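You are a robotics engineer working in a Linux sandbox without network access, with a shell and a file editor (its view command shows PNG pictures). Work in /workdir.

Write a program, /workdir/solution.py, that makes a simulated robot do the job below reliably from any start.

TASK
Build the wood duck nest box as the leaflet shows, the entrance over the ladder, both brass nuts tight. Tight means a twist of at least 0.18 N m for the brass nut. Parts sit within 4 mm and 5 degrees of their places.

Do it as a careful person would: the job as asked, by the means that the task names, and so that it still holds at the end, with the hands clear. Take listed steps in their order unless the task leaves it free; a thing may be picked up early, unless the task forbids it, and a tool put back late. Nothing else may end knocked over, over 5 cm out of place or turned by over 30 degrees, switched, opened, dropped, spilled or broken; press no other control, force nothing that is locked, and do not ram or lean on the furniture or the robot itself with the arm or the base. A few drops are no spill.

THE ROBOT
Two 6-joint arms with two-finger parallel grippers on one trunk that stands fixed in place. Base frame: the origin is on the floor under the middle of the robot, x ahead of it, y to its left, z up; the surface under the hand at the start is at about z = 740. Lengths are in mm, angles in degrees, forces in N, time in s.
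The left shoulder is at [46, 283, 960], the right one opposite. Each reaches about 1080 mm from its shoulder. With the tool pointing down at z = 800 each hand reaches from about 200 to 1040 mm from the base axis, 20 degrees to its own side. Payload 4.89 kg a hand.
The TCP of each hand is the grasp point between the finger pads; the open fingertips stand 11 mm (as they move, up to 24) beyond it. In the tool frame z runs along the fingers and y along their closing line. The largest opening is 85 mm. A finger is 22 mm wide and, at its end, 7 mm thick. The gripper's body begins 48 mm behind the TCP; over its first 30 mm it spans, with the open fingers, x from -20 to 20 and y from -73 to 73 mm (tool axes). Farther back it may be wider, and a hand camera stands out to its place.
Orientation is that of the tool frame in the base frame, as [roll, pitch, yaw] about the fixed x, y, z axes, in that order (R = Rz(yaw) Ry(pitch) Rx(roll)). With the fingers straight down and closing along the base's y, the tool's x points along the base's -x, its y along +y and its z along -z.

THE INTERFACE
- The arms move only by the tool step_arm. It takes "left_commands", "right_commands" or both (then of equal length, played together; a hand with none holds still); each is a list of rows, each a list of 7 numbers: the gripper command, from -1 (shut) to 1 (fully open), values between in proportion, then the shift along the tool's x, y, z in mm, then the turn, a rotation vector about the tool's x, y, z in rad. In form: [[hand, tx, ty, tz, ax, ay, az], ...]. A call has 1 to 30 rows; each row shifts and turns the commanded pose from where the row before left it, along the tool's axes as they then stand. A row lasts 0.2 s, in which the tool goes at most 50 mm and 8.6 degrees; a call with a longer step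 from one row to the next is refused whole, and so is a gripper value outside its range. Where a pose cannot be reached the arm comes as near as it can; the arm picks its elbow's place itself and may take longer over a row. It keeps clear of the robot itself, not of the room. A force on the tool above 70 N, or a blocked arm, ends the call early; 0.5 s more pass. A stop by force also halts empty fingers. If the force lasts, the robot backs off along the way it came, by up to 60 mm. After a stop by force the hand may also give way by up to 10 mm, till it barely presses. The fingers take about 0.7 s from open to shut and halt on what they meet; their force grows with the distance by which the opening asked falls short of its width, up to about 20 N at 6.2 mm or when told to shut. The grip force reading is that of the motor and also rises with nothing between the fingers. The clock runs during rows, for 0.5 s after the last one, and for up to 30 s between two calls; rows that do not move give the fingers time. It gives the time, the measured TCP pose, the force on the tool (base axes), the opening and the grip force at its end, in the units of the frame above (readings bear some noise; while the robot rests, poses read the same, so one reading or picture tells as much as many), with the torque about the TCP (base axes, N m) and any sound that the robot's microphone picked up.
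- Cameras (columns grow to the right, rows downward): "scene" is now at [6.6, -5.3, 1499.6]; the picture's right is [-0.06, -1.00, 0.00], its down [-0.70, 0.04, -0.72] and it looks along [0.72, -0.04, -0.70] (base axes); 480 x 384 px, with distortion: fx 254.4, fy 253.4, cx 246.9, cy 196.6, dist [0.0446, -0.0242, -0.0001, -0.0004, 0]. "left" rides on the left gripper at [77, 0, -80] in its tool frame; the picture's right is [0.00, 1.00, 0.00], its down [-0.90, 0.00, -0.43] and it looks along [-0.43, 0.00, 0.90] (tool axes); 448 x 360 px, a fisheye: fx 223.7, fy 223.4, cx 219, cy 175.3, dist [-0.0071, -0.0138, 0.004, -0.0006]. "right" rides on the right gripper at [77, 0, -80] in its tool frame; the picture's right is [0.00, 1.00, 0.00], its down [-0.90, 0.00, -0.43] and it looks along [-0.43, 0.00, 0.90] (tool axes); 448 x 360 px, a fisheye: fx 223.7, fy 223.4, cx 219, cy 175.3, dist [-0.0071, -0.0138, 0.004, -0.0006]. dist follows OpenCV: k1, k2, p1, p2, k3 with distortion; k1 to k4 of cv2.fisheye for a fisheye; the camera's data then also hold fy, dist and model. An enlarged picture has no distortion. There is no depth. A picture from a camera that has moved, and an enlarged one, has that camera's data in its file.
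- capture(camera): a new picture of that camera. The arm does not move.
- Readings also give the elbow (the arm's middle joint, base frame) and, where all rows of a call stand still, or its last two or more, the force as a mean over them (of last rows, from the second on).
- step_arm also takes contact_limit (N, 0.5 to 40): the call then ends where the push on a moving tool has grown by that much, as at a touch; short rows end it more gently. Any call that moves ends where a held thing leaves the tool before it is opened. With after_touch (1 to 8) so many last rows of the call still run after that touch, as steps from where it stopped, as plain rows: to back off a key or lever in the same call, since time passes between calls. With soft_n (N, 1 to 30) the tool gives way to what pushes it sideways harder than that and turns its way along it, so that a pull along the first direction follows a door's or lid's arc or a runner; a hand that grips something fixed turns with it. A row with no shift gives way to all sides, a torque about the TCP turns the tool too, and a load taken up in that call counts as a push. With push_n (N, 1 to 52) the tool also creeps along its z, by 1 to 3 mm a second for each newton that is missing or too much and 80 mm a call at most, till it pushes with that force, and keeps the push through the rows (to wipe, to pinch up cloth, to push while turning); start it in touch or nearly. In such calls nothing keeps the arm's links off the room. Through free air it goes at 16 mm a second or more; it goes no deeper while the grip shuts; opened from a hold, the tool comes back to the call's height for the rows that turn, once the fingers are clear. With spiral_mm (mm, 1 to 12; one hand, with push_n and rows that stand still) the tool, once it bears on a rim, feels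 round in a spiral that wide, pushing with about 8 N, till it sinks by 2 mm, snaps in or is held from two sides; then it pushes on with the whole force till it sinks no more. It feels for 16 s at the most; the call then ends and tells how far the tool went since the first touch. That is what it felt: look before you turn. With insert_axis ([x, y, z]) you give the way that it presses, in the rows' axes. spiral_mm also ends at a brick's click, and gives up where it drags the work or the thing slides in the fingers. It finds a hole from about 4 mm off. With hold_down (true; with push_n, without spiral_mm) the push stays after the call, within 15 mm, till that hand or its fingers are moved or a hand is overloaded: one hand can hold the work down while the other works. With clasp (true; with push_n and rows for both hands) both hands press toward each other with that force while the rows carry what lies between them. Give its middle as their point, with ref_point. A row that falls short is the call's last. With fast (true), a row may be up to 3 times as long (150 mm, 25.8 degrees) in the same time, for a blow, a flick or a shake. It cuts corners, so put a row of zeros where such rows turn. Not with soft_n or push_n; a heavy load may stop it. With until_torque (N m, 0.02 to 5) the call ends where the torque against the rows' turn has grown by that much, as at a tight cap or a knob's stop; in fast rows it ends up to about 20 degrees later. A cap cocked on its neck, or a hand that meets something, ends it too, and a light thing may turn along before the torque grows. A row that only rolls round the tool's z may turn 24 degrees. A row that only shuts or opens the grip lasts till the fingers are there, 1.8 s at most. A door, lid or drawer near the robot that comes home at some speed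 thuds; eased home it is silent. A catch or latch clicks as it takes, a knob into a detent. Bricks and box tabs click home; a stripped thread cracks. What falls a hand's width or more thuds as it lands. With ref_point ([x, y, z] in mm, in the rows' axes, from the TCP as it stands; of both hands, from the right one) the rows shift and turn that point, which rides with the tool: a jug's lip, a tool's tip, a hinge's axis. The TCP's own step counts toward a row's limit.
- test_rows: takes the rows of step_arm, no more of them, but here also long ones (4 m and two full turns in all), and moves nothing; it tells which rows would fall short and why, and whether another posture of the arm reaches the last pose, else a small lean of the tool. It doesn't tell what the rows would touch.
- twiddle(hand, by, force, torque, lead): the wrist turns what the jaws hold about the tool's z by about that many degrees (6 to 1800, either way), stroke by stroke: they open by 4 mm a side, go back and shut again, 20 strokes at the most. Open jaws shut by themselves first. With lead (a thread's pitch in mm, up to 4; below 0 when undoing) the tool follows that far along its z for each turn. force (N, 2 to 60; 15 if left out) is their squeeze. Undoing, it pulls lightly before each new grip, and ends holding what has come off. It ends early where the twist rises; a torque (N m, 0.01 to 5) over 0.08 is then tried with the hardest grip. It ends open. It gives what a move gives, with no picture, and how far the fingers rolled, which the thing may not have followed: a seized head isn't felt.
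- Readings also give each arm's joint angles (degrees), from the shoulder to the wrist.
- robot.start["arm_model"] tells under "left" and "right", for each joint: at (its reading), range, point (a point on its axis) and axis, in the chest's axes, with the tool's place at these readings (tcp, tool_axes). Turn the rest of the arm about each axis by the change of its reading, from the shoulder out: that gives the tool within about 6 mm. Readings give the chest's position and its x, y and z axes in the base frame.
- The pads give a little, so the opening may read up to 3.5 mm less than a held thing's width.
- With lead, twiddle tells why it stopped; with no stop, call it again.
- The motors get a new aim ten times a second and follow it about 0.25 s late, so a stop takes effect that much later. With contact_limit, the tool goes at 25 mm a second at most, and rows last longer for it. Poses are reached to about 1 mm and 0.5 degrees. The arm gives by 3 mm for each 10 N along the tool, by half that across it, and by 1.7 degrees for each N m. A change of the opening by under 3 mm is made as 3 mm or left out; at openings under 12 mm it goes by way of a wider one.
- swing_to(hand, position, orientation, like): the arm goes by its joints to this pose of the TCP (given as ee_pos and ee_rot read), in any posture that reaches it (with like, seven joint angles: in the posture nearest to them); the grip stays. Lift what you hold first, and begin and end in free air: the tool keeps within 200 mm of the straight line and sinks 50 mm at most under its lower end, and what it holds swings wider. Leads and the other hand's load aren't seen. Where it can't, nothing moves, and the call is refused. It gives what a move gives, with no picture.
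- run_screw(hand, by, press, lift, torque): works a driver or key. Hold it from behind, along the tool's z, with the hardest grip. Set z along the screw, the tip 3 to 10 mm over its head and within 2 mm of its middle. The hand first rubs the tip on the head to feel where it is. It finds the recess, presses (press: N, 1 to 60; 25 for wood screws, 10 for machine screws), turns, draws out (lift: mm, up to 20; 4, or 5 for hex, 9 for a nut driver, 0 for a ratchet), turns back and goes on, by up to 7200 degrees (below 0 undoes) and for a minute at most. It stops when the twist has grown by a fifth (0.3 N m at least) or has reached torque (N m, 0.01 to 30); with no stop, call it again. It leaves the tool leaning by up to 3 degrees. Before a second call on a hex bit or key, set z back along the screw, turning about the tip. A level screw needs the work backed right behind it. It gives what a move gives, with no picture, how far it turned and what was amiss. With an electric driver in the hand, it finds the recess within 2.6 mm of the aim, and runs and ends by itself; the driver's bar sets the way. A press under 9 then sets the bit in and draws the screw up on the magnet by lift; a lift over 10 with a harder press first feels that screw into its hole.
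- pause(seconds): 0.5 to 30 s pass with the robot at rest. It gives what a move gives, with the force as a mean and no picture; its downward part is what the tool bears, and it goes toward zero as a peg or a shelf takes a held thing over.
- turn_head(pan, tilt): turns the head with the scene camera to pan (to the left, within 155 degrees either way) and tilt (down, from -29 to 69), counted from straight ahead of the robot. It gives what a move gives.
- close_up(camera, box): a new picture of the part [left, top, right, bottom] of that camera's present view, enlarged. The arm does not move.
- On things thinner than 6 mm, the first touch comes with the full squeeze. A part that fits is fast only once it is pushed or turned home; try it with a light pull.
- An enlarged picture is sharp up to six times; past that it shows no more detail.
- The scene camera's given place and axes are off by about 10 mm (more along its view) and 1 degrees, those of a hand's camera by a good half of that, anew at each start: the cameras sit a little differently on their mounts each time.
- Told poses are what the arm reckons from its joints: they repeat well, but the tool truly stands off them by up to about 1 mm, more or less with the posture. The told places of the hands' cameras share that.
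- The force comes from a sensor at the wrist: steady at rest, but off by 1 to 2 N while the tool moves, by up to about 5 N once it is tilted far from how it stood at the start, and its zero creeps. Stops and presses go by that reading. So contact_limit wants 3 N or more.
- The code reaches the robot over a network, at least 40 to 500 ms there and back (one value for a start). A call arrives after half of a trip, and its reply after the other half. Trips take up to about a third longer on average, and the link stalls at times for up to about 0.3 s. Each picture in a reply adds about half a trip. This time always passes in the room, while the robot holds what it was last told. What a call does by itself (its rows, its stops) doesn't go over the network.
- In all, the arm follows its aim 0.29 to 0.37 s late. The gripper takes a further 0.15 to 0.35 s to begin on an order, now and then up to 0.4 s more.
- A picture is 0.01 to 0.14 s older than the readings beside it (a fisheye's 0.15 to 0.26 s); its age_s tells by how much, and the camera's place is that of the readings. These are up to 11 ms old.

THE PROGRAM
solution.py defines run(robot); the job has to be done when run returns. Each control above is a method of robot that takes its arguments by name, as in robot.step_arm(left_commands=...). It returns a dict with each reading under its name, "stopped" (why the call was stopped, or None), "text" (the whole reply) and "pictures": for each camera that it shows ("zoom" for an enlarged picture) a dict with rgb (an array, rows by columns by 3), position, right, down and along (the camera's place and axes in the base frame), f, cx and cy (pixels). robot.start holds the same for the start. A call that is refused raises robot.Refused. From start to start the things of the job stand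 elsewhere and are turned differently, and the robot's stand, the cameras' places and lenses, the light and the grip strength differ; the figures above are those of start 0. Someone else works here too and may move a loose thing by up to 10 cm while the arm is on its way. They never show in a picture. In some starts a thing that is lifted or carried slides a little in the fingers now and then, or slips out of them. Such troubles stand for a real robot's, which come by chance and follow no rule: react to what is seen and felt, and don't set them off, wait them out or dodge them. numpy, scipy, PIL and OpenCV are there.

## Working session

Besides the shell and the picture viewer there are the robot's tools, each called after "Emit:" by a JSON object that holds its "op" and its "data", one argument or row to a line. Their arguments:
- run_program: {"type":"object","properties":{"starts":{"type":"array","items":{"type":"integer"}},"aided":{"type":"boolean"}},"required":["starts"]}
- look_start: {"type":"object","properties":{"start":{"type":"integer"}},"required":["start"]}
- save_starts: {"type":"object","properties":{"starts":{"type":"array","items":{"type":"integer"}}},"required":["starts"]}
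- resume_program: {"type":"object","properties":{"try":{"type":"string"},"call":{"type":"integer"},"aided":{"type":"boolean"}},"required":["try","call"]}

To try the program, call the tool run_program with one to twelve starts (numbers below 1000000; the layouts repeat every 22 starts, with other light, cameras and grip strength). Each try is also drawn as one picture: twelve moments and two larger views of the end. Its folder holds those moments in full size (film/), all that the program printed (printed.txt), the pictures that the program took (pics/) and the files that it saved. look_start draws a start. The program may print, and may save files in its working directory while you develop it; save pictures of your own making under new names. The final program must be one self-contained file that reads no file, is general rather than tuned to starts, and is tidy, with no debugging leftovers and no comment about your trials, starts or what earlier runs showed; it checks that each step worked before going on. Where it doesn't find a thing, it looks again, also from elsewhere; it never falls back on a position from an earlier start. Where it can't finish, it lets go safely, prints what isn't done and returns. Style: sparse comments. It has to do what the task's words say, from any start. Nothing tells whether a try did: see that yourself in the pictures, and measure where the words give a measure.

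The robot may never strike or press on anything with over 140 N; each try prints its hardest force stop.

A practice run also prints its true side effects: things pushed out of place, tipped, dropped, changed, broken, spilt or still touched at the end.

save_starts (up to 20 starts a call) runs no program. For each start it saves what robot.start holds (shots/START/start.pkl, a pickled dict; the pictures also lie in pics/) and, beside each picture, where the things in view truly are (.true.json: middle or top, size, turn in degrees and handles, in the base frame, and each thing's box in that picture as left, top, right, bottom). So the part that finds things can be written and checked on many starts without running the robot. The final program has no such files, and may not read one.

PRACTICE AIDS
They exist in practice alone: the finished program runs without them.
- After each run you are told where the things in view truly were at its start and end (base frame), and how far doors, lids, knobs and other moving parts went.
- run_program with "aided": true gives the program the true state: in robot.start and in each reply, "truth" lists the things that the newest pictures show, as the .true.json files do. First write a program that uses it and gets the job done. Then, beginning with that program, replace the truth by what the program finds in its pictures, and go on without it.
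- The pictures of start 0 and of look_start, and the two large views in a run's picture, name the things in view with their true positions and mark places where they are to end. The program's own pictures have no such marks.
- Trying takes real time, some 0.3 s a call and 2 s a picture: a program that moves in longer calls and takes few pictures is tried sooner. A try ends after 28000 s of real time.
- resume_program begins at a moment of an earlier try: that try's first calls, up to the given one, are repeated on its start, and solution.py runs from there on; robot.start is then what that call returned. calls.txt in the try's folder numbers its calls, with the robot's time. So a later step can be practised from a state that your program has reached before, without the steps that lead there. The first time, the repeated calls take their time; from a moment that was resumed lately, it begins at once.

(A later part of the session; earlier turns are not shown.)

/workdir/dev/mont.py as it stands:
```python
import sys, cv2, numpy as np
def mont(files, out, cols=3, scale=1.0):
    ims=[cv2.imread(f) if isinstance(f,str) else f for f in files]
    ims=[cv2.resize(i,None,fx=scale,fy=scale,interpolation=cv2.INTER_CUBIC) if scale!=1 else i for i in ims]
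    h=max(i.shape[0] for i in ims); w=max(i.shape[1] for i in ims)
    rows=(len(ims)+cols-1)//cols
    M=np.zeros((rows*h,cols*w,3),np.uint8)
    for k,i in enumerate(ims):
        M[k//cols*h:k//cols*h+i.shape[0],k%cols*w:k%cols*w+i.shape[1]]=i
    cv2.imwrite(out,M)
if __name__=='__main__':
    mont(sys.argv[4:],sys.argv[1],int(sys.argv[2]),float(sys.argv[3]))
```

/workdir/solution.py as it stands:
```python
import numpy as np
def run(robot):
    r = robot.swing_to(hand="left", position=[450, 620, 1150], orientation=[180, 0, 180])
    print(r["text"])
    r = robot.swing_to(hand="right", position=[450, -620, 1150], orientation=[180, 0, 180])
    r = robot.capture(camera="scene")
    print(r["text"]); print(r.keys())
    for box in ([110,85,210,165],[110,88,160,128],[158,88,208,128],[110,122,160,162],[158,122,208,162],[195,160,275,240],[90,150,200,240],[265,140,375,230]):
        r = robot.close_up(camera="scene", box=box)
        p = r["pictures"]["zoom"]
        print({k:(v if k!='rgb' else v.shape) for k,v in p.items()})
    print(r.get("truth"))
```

View /workdir/runs/003_start0/film.png

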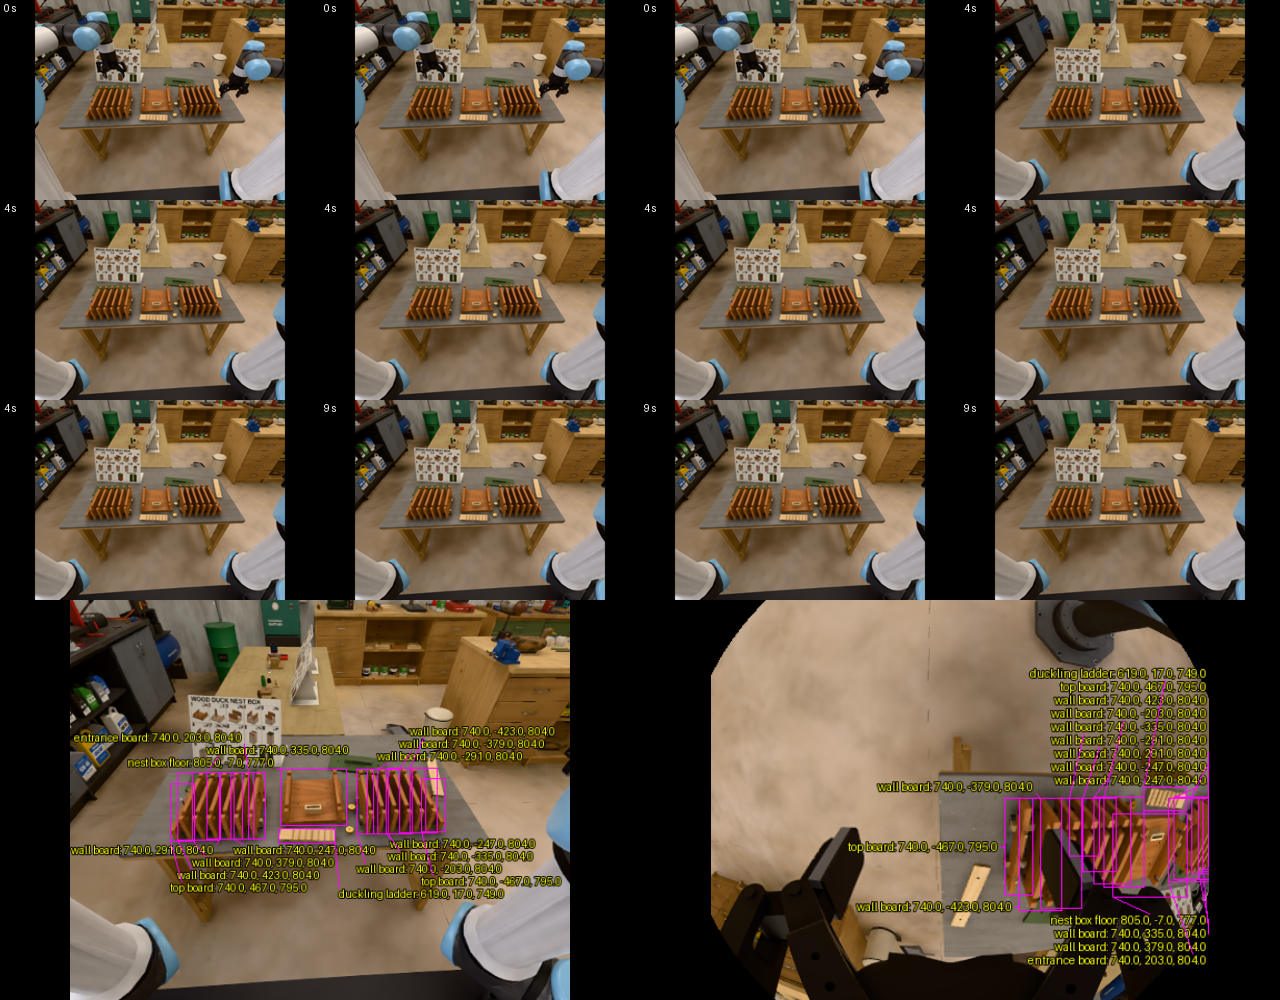

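View /workdir/dev/v/a.png

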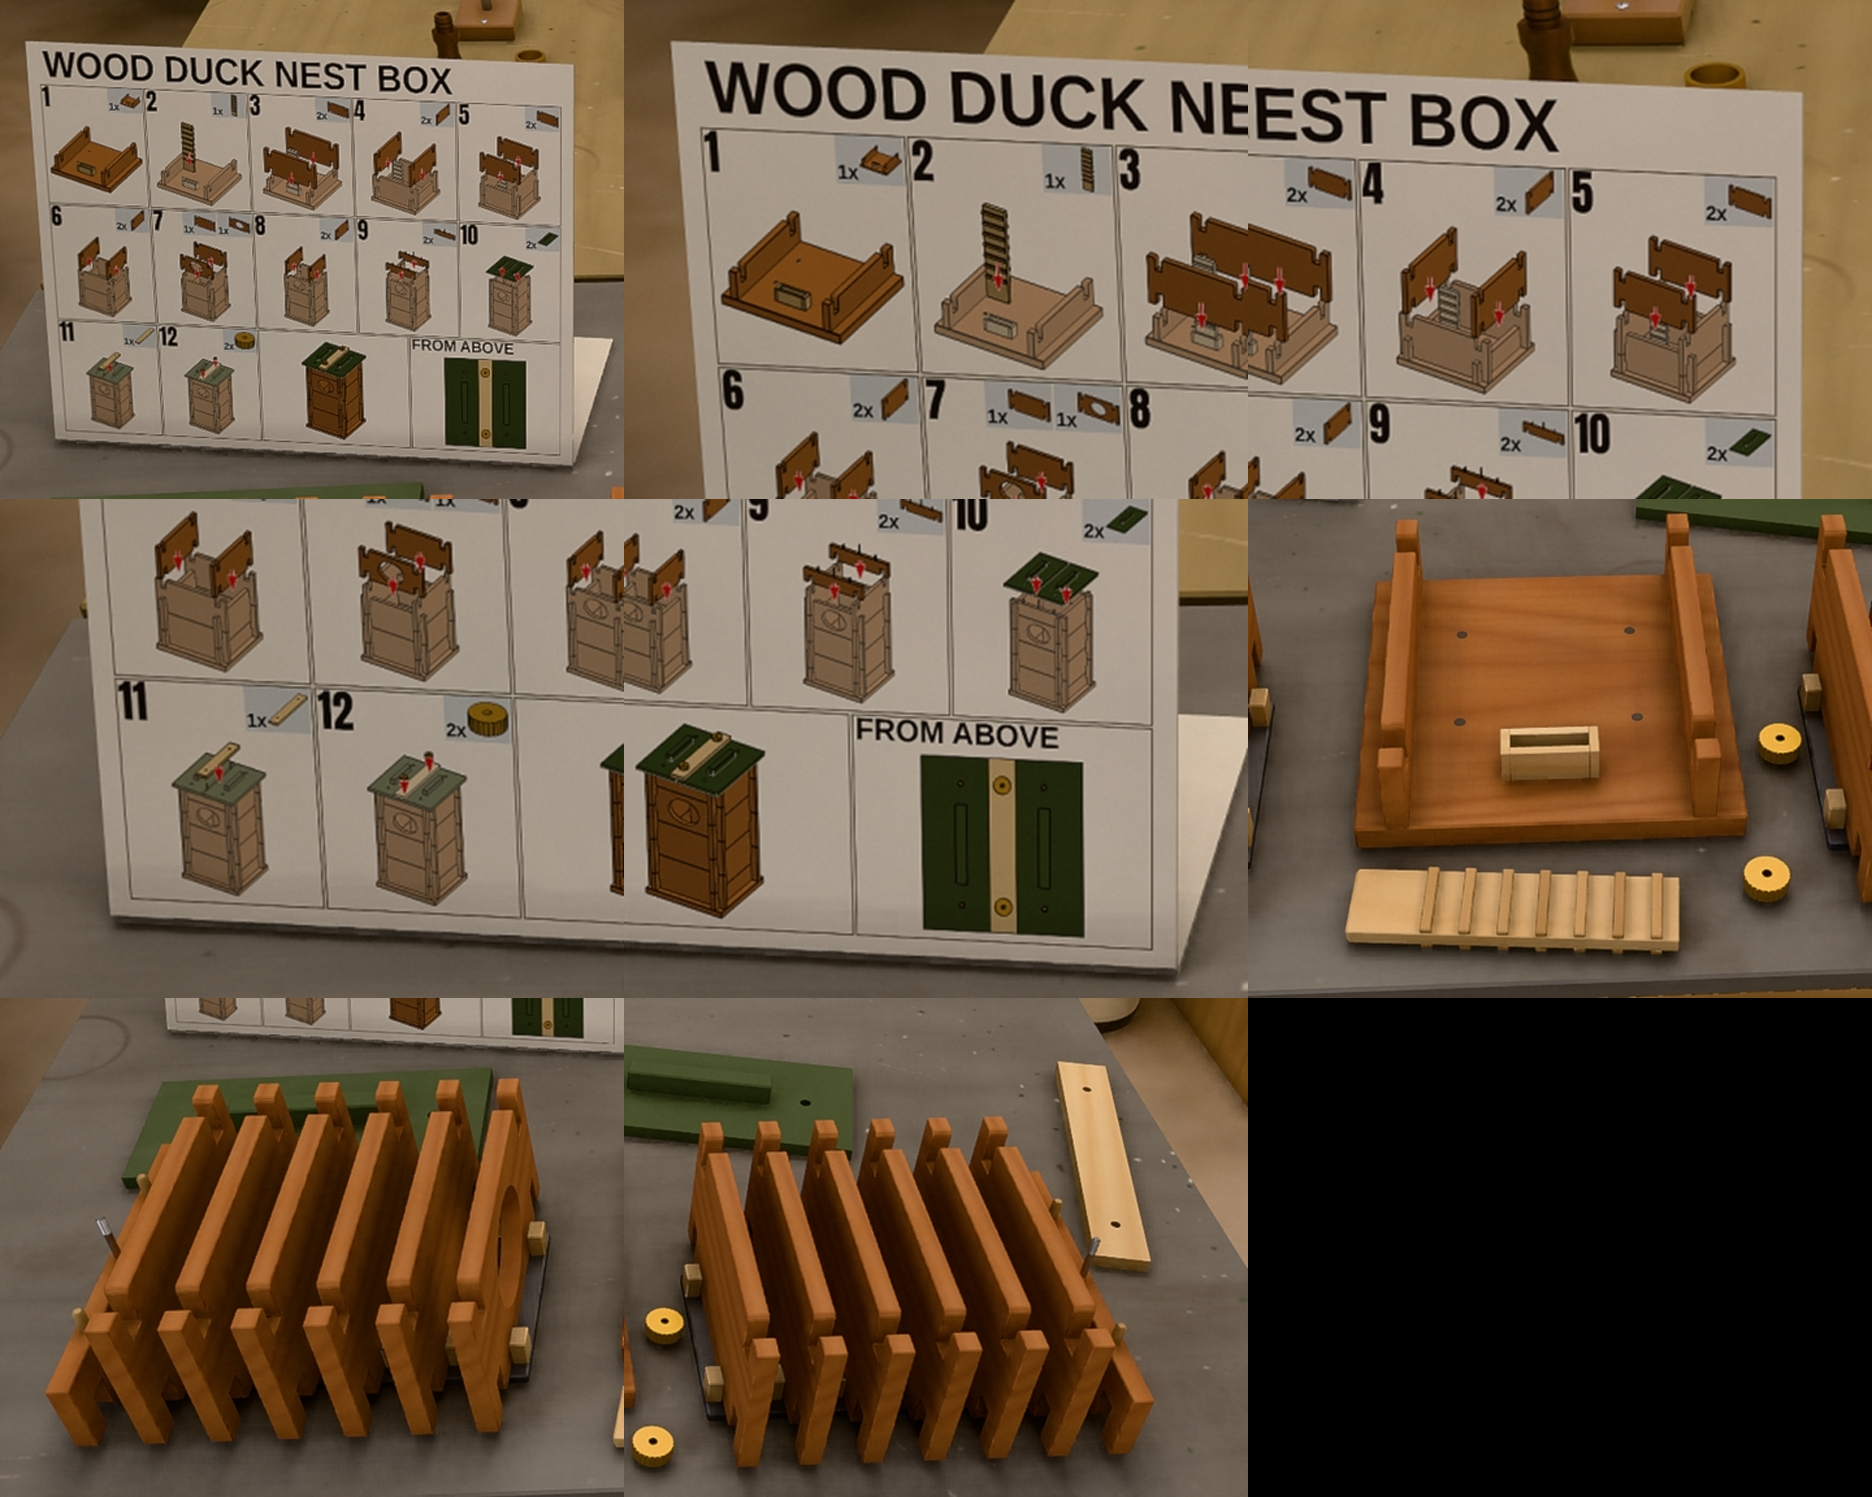

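```bash
cd /workdir; cat > dev/base.py <<'E'
import math, time, pickle, json
import numpy as np
import cv2
from scipy.spatial.transform import Rotation as Rot

def T(R=None, p=(0, 0, 0)):
    M = np.eye(4)
    if R is not None: M[:3, :3] = R
    M[:3, 3] = p
    return M
def rx(a): return Rot.from_euler('x', a, degrees=True).as_matrix()
def ry(a): return Rot.from_euler('y', a, degrees=True).as_matrix()
def rz(a): return Rot.from_euler('z', a, degrees=True).as_matrix()
def inv(M): return T(M[:3, :3].T, -M[:3, :3].T @ M[:3, 3])
def unit(v): v = np.asarray(v, float); return v / np.linalg.norm(v)
DOWN = np.diag([-1., 1, -1])
def pose_of(r, h): return T(Rot.from_euler('xyz', r[h + '_ee_rot'], degrees=True).as_matrix(), r[h + '_ee_pos'])
def rpy(M): return [float(a) for a in Rot.from_matrix(M[:3, :3]).as_euler('xyz', degrees=True)]
CAM = T(np.array([[0, 1, 0], [-.9027, 0, -.4302], [-.4302, 0, .9027]]).T, (77, 0, -80))
CAM[:3,:3]=Rot.from_matrix(CAM[:3,:3]).as_matrix()
def look_pose(eye, target, right):
    z = unit(np.array(target, float) - eye); x = np.array(right, float); x = unit(x - z * (x @ z))
    return T(np.array([x, np.cross(z, x), z]).T, eye) @ inv(CAM)
def swing(robot, h, M, like=None):
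    kw = {} if like is None else {'like': like}
    return robot.swing_to(hand=h, position=[float(v) for v in M[:3, 3]], orientation=rpy(M), **kw)
def fish(pic, P):
    c = np.array([pic['right'], pic['down'], pic['along']]) @ (np.atleast_2d(P) - pic['position']).T
    r = np.hypot(c[0], c[1]); th = np.arctan2(r, c[2]); k = pic['dist']
    d = th * (1 + k[0]*th**2 + k[1]*th**4 + k[2]*th**6 + k[3]*th**8)
    return np.stack([pic['cx'] + pic['f'] * d * c[0] / r, pic['cy'] + pic['fy'] * d * c[1] / r], 1)
E
cat dev/base.py > solution.py; cat >> solution.py <<'E'

def run(robot):
    def view(h, eye, target, right, boxes):
        try:
            r = swing(robot, h, look_pose(np.array(eye, float), target, right))
        except robot.Refused as e:
            print('refused', eye, e); return
        robot.pause(seconds=0.5)
        r = robot.capture(camera=h)
        for b in boxes:
            t=time.time()
            z = robot.close_up(camera=h, box=b)
            p = z['pictures']['zoom']
            print(b, {k:(v if k!='rgb' else v.shape) for k,v in p.items()})
    C = [[119, 95, 319, 255]]
    Q = [[99,65,229,175],[209,65,339,175],[99,165,229,285],[209,165,339,285]]
    view('left', [700, 300, 1150], [1150, 450, 900], [0.3, -1, 0], C)
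    view('left', [800, 400, 1050], [1150, 450, 880], [0, -1, 0], C+Q)
    view('left', [740, 335, 1150], [740, 335, 800], [0, 1, 0], C+Q)
    view('left', [740, 0, 1050], [740, 203, 800], [-1, 0, 0], C+Q)
    view('left', [780, 0, 1150], [780, 0, 740], [0, 1, 0], C+Q)
    view('left', [700, 335, 1150], [700, 335, 800], [0, 1, 0], [])
    view('left', [740, 720, 950], [740, 467, 800], [1, 0, 0], C+Q)
    view('left', [600, 600, 1200], [600, 600, 800], [0, 1, 0], [])
    view('right', [900, -250, 1100], [1000, -250, 740], [0, 1, 0], C+Q)
    view('right', [850, -600, 1100], [850, -600, 740], [0, 1, 0], C+Q)
    view('right', [640, -60, 1050], [640, -60, 740], [0, 1, 0], C+Q)
E
```

```text
(no output)
```

Emit:
{"op": "run_program", "data": {
  "starts": [0]
}}

```text
start 0: the program ran to its end; ended at 57 s after 53 calls; force stops 0; side effects: none; picture: runs/004_start0/film.png
truly, at the start (base frame, mm): nest box floor middle [805.0, -7.0, 777.0], turned -90.0 degrees; wall board middle [740.0, 247.0, 804.0], turned 0.0 degrees; wall board middle [740.0, -247.0, 804.0], turned 0.0 degrees; wall board middle [740.0, 291.0, 804.0], turned 0.0 degrees; wall board middle [740.0, -291.0, 804.0], turned 0.0 degrees; wall board middle [740.0, 335.0, 804.0], turned 0.0 degrees; wall board middle [740.0, -335.0, 804.0], turned 0.0 degrees; wall board middle [740.0, 379.0, 804.0], turned 0.0 degrees; wall board middle [740.0, -379.0, 804.0], turned 0.0 degrees; entrance board middle [740.0, 203.0, 804.0], turned 0.0 degrees; wall board middle [740.0, -203.0, 804.0], turned 0.0 degrees; wall board middle [740.0, 423.0, 804.0], turned 0.0 degrees; wall board middle [740.0, -423.0, 804.0], turned 0.0 degrees; top board middle [740.0, 467.0, 795.0],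 turned 0.0 degrees; top board middle [740.0, -467.0, 795.0], turned 0.0 degrees; duckling ladder middle [619.0, 17.0, 749.0], turned -5.0 degrees
truly, at the end (base frame, mm): nest box floor middle [805.0, -7.0, 777.0], turned -90.0 degrees; wall board middle [740.0, 247.0, 804.0], turned 0.0 degrees; wall board middle [740.0, -247.0, 804.0], turned 0.0 degrees; wall board middle [740.0, 291.0, 804.0], turned 0.0 degrees; wall board middle [740.0, -291.0, 804.0], turned 0.0 degrees; wall board middle [740.0, 335.0, 804.0], turned 0.0 degrees; wall board middle [740.0, -335.0, 804.0], turned 0.0 degrees; wall board middle [740.0, 379.0, 804.0], turned 0.0 degrees; wall board middle [740.0, -379.0, 804.0], turned 0.0 degrees; entrance board middle [740.0, 203.0, 804.0], turned 0.0 degrees; wall board middle [740.0, -203.0, 804.0], turned 0.0 degrees; wall board middle [740.0, 423.0, 804.0], turned 0.0 degrees; wall board middle [740.0, -423.0, 804.0], turned 0.0 degrees; top board middle [740.0, 467.0, 795.0], turned 0.0 degrees; duckling ladder middle [619.0, 17.0, 749.0], turned -5.0 degrees; roof board middle [956.0, 392.0, 756.0], turned 2.0 degrees
0,  3.0e-04, -4.4e-03]), 'down': array([ 0.0038, -0.5094,  0.8606]), 'along': array([-0.002 , -0.8606, -0.5094]), 'f': 628.4, 'cx': 417.1, 'cy': 416.4, 'age_s': 0.212, 'rgb': (448, 448, 3)}
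[209, 65, 339, 175] {'position': array([741.1, 719.7, 950.1]), 'right': array([ 1.0e+00,  3.0e-04, -4.4e-03]), 'down': array([ 0.0038, -0.5094,  0.8606]), 'along': array([-0.002 , -0.8606, -0.5094]), 'f': 628.4, 'cx': 30.5, 'cy': 416.4, 'age_s': 0.208, 'rgb': (448, 448, 3)}
[99, 165, 229, 285] {'position': array([741.1, 719.7, 950.1]), 'right': array([ 1.0e+00,  3.0e-04, -4.4e-03]), 'down': array([ 0.0039, -0.5094,  0.8606]), 'along': array([-0.002 , -0.8606, -0.5094]), 'f': 629.0, 'cx': 417.0, 'cy': 48.9, 'age_s': 0.188, 'rgb': (448, 448, 3)}
[209, 165, 339, 285] {'position': array([741.1, 719.7, 950.1]), 'right': array([ 1.0e+00,  3.0e-04, -4.4e-03]), 'down': array([ 0.0038, -0.5094,  0.8606]), 'along': array([-0.002 , -0.8606, -0.5094]), 'f': 629.0, 'cx': 30.6, 'cy': 48.9, 'age_s': 0.2, 'rgb': (448, 448, 3)}
refused [900, -250, 1100] it found no way there; nothing moved
refused [850, -600, 1100] it found no way there; nothing moved
[119, 95, 319, 255] {'position': array([ 638.8,  -59.6, 1050.1]), 'right': array([-0.0014,  1.    ,  0.0016]), 'down': array([1.    , 0.0013, 0.0036]), 'along': array([ 0.0036,  0.0016, -1.    ]), 'f': 443.1, 'cx': 223.8, 'cy': 224.5, 'age_s': 0.223, 'rgb': (448, 448, 3)}
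[99, 65, 229, 175] {'position': array([ 638.8,  -59.6, 1050.1]), 'right': array([-0.0014,  1.    ,  0.0015]), 'down': array([1.    , 0.0014, 0.0036]), 'along': array([ 0.0036,  0.0015, -1.    ]), 'f': 628.4, 'cx': 417.1, 'cy': 416.4, 'age_s': 0.242, 'rgb': (448, 448, 3)}
[209, 65, 339, 175] {'position': array([ 638.8,  -59.6, 1050.1]), 'right': array([-0.0014,  1.    ,  0.0015]), 'down': array([1.    , 0.0014, 0.0036]), 'along': array([ 0.0036,  0.0015, -1.    ]), 'f': 628.4, 'cx': 30.5, 'cy': 416.4, 'age_s': 0.218, 'rgb': (448, 448, 3)}
[99, 165, 229, 285] {'position': array([ 638.8,  -59.6, 1050.1]), 'right': array([-0.0014,  1.    ,  0.0016]), 'down': array([1.    , 0.0014, 0.0036]), 'along': array([ 0.0036,  0.0016, -1.    ]), 'f': 629.0, 'cx': 417.0, 'cy': 48.9, 'age_s': 0.244, 'rgb': (448, 448, 3)}
[209, 165, 339, 285] {'position': array([ 638.8,  -59.6, 1050.1]), 'right': array([-0.0014,  1.    ,  0.0015]), 'down': array([1.    , 0.0014, 0.0036]), 'along': array([ 0.0036,  0.0015, -1.    ]), 'f': 629.0, 'cx': 30.6, 'cy': 48.9, 'age_s': 0.243, 'rgb': (448, 448, 3)}
```

```bash
cd /workdir; ls runs/004_start0/pics/*.png | xargs -n1 basename | tr '\n' ' '; grep refused runs/004_start0/printed.txt; F=$(ls runs/004_start0/pics/*.png | tail -n +4); python3 dev/mont.py dev/v/a.png 4 1 $(echo $F | cut -d' ' -f1-16); python3 dev/mont.py dev/v/b.png 4 1 $(echo $F | cut -d' ' -f17-40)
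```

```text
000_left.png 000_right.png 000_scene.png 004_left.png 005_zoom.png 008_left.png 009_zoom.png 010_zoom.png 012_zoom.png 013_zoom.png 014_zoom.png 018_left.png 019_zoom.png 020_zoom.png 021_zoom.png 022_zoom.png 023_zoom.png 027_left.png 028_zoom.png 029_zoom.png 030_zoom.png 031_zoom.png 032_zoom.png 037_left.png 041_left.png 042_zoom.png 043_zoom.png 044_zoom.png 045_zoom.png 046_zoom.png 050_left.png 056_right.png 057_zoom.png 058_zoom.png 059_zoom.png 060_zoom.png 061_zoom.png refused [780, 0, 1150] it found no way there; nothing moved
refused [900, -250, 1100] it found no way there; nothing moved
refused [850, -600, 1100] it found no way there; nothing moved
```

View /workdir/dev/v/a.png

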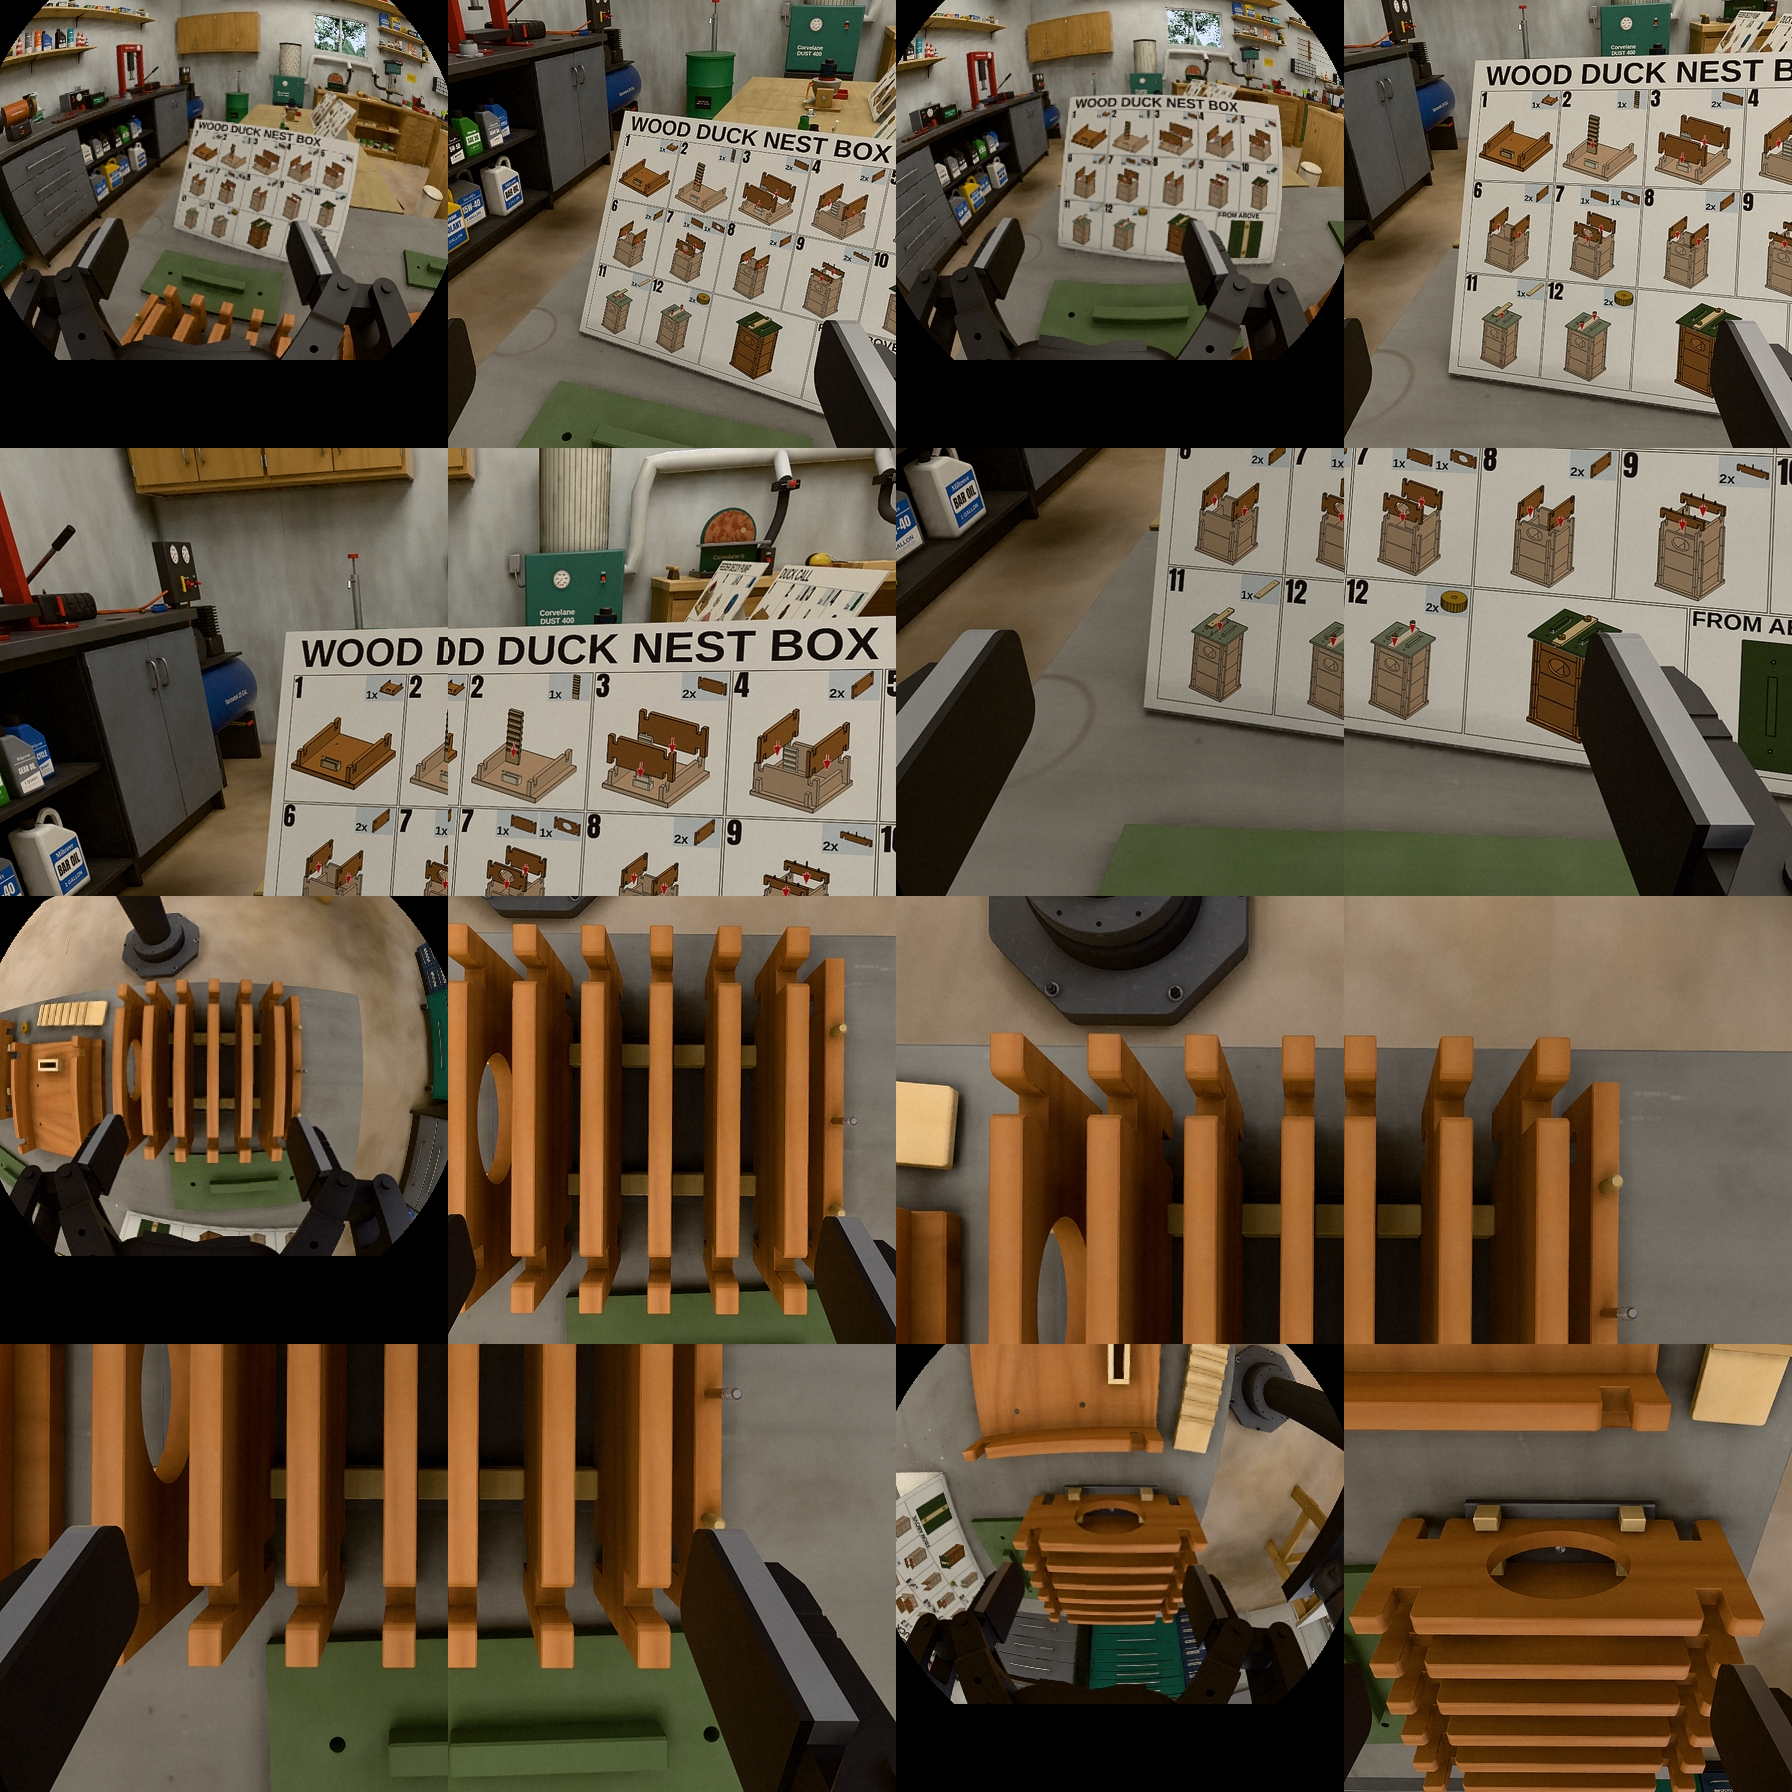

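View /workdir/dev/v/b.png

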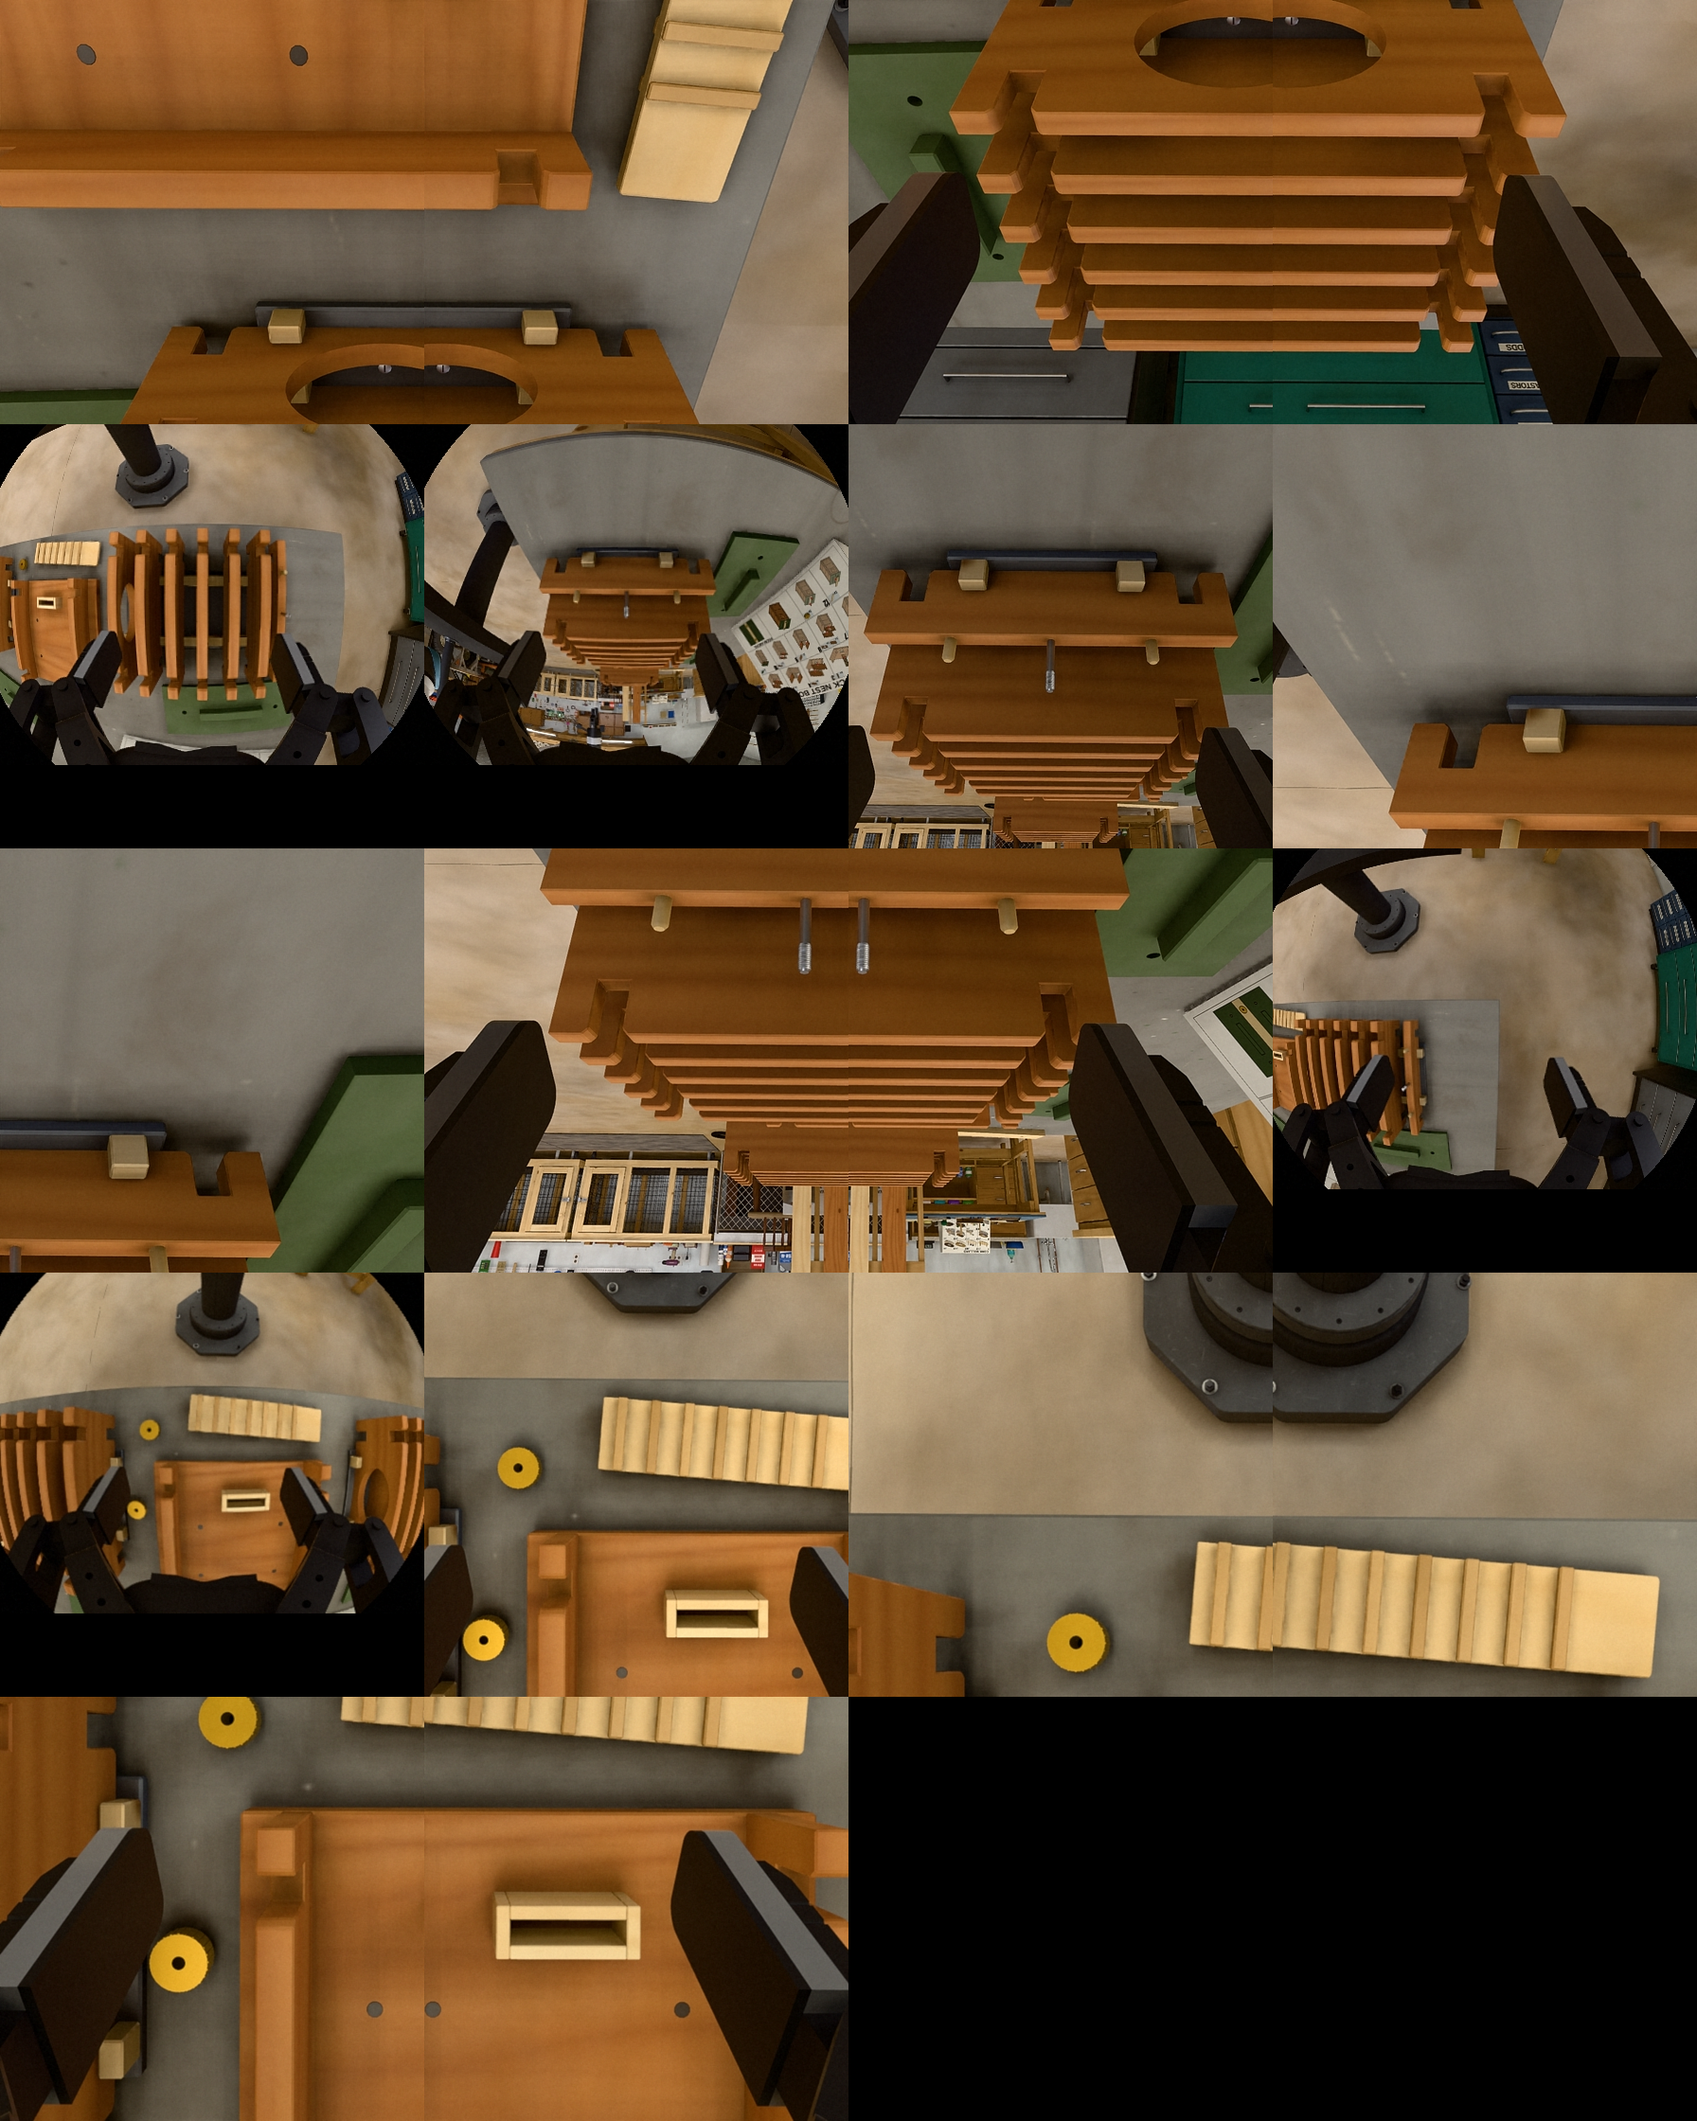

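```bash
cd /workdir; cat >> dev/base.py <<'E'

class Kin:
    def __init__(self, model, chest):
        self.q0 = np.array(model['at']); self.range = np.array(model['range'])
        self.pt = np.array(model['point']) + chest; self.ax = np.array(model['axis'])
        self.M0 = T(Rot.from_matrix(np.array(model['tool_axes']).T).as_matrix(), np.array(model['tcp']) + chest)
    def fk(self, q):
        M = np.eye(4)
        for a, p, d in zip(self.ax, self.pt, np.radians(np.array(q) - self.q0)):
            R = Rot.from_rotvec(a * d).as_matrix(); M = M @ T(R, p - R @ p)
        return M @ self.M0

def ik(h, M, flip=False):
    s = 1 if h == 'left' else -1
    m = np.array([1, s, 1]); z = M[:3, 2] * m; x = M[:3, 0] * m
    W = M[:3, 3] * m - 242 * z - (60, 420, 960)
    d = math.hypot(W[0], W[1])
    if d < 140: return None
    a = math.atan2(W[1], W[0]) + math.asin(134 / d)
    u = np.array([math.cos(a), math.sin(a), 0]); n = np.array([-u[1], u[0], 0])
    e = np.cross(z, n); ne = np.linalg.norm(e)
    if ne < 1e-6: return None
    e = e / ne * (-1 if flip else 1)
    q6 = math.degrees(math.atan2(ne * (-1 if flip else 1), -z @ n))
    P = W - 100 * e; r, hh = P @ u, P[2]; L = math.hypot(r, hh)
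    if L >= 817 or L < 60: return None
    q4 = math.acos((L * L - 425 ** 2 - 392 ** 2) / (2 * 425 * 392))
    q2 = math.atan2(r, hh) - math.atan2(392 * math.sin(q4), 425 + 392 * math.cos(q4))
    q5 = (math.degrees(q2 + q4 - math.atan2(e @ u, e[2])) + 90 + 76.5) % 360 - 76.5
    q7 = math.degrees(math.atan2(np.cross(-e, x) @ -z, -e @ x))
    return np.array([-math.degrees(a), math.degrees(q2), 0, math.degrees(q4), q5, q6, q7])

def grip_cmd(gap): return float(np.clip(gap / 42.5 - 1, -1, 1))
def rows_to(A, B, g, step=30., turn=7.):
    D = inv(A) @ B; w = Rot.from_matrix(D[:3, :3]).as_rotvec()
    n = max(1, math.ceil(max(np.linalg.norm(D[:3, 3]) / step, math.degrees(np.linalg.norm(w)) / turn)))
    return [[g, *map(float, Rot.from_rotvec(w * k / n).as_matrix().T @ D[:3, 3] / n), *map(float, w / n)] for k in range(n)]
def show(tag, r, h):
    print(tag, 't', r['clock'], r[h+'_ee_pos'], r[h+'_ee_rot'], 'F', r[h+'_wrist_force'], 'M', r[h+'_wrist_torque'], 'gap', r[h+'_finger_gap'], r[h+'_grasp_force'], 'stop', r['stopped'], list(r.get('pictures', {})), 'real %.1f' % (time.time() % 10000))
E
python3 - <<'E'
import sys; sys.path.insert(0,'/workdir/dev')
from base import *
s=pickle.load(open('/workdir/shots/0/start.pkl','rb'))
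rng=np.random.default_rng(0)
for h in ['left','right']:
    K=Kin(s['arm_model'][h],np.array([0,0,960.]))
    for i in range(4):
        q=np.array([rng.uniform(-40,40),rng.uniform(0,50),0,rng.uniform(30,110),rng.uniform(30,150),rng.uniform(40,140)*(1 if i<3 else -1),rng.uniform(-170,170)])
        print(h,q.round(1),(ik(h,K.fk(q),i==3)-q).round(2))
E
cat dev/base.py > solution.py; cat >> solution.py <<'E'

def run(robot):
    h='left'; st={'r':robot.start}
    def step(tag, rows, **kw):
        r = robot.step_arm(**{h+'_commands':rows}, **kw); st['r']=r; show(tag, r, h); return r
    def go(tag, M, g, step_=30., turn=7., **kw):
        return step(tag, rows_to(pose_of(st['r'],h), M, g, step_, turn), **kw)
    show('start', robot.start, h)
    r=step('zero', [[1,0,0,0,0,0,0]]); print(r['text']); print(r.keys())
    step('zero', [[1,0,0,0,0,0,0]])
    for i in range(3): step('dx10', [[1,-10,0,0,0,0,0]])
    for gap in (60,45,35,25,15,5,0,35):
        step('gap%d'%gap, [[grip_cmd(gap),0,0,0,0,0,0]])
    g=grip_cmd(35)
    go('over', T(DOWN,(805,90,900)), g)
    step('zero', [[g,0,0,0,0,0,0]])
    go('down', T(DOWN,(805,90,795)), g, 15.)
    step('shut', [[-1,0,0,0,0,0,0]])
    go('lift3', T(DOWN,(805,90,798)), -1, 15.)
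    go('drag', T(DOWN,(865,90,798)), -1, 10.)
    F=T(None,(865,-7,0)); G=inv(F)@T(DOWN,(865,90,798))
    go('turn', F@T(rz(20))@G, -1, 10., 3.)
    go('turn', F@T(rz(40))@G, -1, 10., 3.)
    go('lift', T(None,(0,0,20))@F@T(rz(40))@G, -1, 5., 3.)
    go('lift', T(None,(0,0,50))@F@T(rz(40))@G, -1, 5., 3.)
    robot.close_up(camera='scene', box=[170,120,290,216])
    go('lower', F@T(rz(40))@G, -1, 5., 3.)
    step('open', [[g,0,0,0,0,0,0]])
    r=go('up', T(None,(0,0,150))@F@T(rz(40))@G, g)
    print(r.get('truth'))
E
```

```text
left [ 11.   13.5   0.   33.3  32.  121.3 140.3] [-0.    0.02  0.   -0.03 -0.   -0.   -0.01]
left [   8.5   36.5    0.    73.5  142.2  121.6 -169.1] [-0.   -0.    0.   -0.01 -0.01 -0.01 -0.01]
left [ 28.6   1.7   0.   88.4  51.1 126.3  14.1] [ 0.01  0.01  0.   -0.01 -0.   -0.01  0.  ]
left [ -16.    21.1    0.    32.3   44.9 -107.1   50. ] [ 0.01  0.02  0.   -0.03 -0.01  0.01 -0.01]
right [  9.2  19.2   0.  109.8 147.7 108.6  51.2] [-0.01  0.    0.    0.01  0.01 -0.01 -0.  ]
right [ 15.1  19.4   0.   40.8 116.6  92.5 -64.5] [-0.01 -0.01  0.    0.03  0.02 -0.01 -0.01]
right [ -1.1  44.5   0.  104.7  72.9  97.2 -60.6] [-0.01 -0.    0.    0.01  0.01  0.01 -0.  ]
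right [  7.5  16.9   0.   61.3 136.8 -62.7  41.9] [ 0.   -0.    0.    0.02  0.01 -0.   -0.  ]
```

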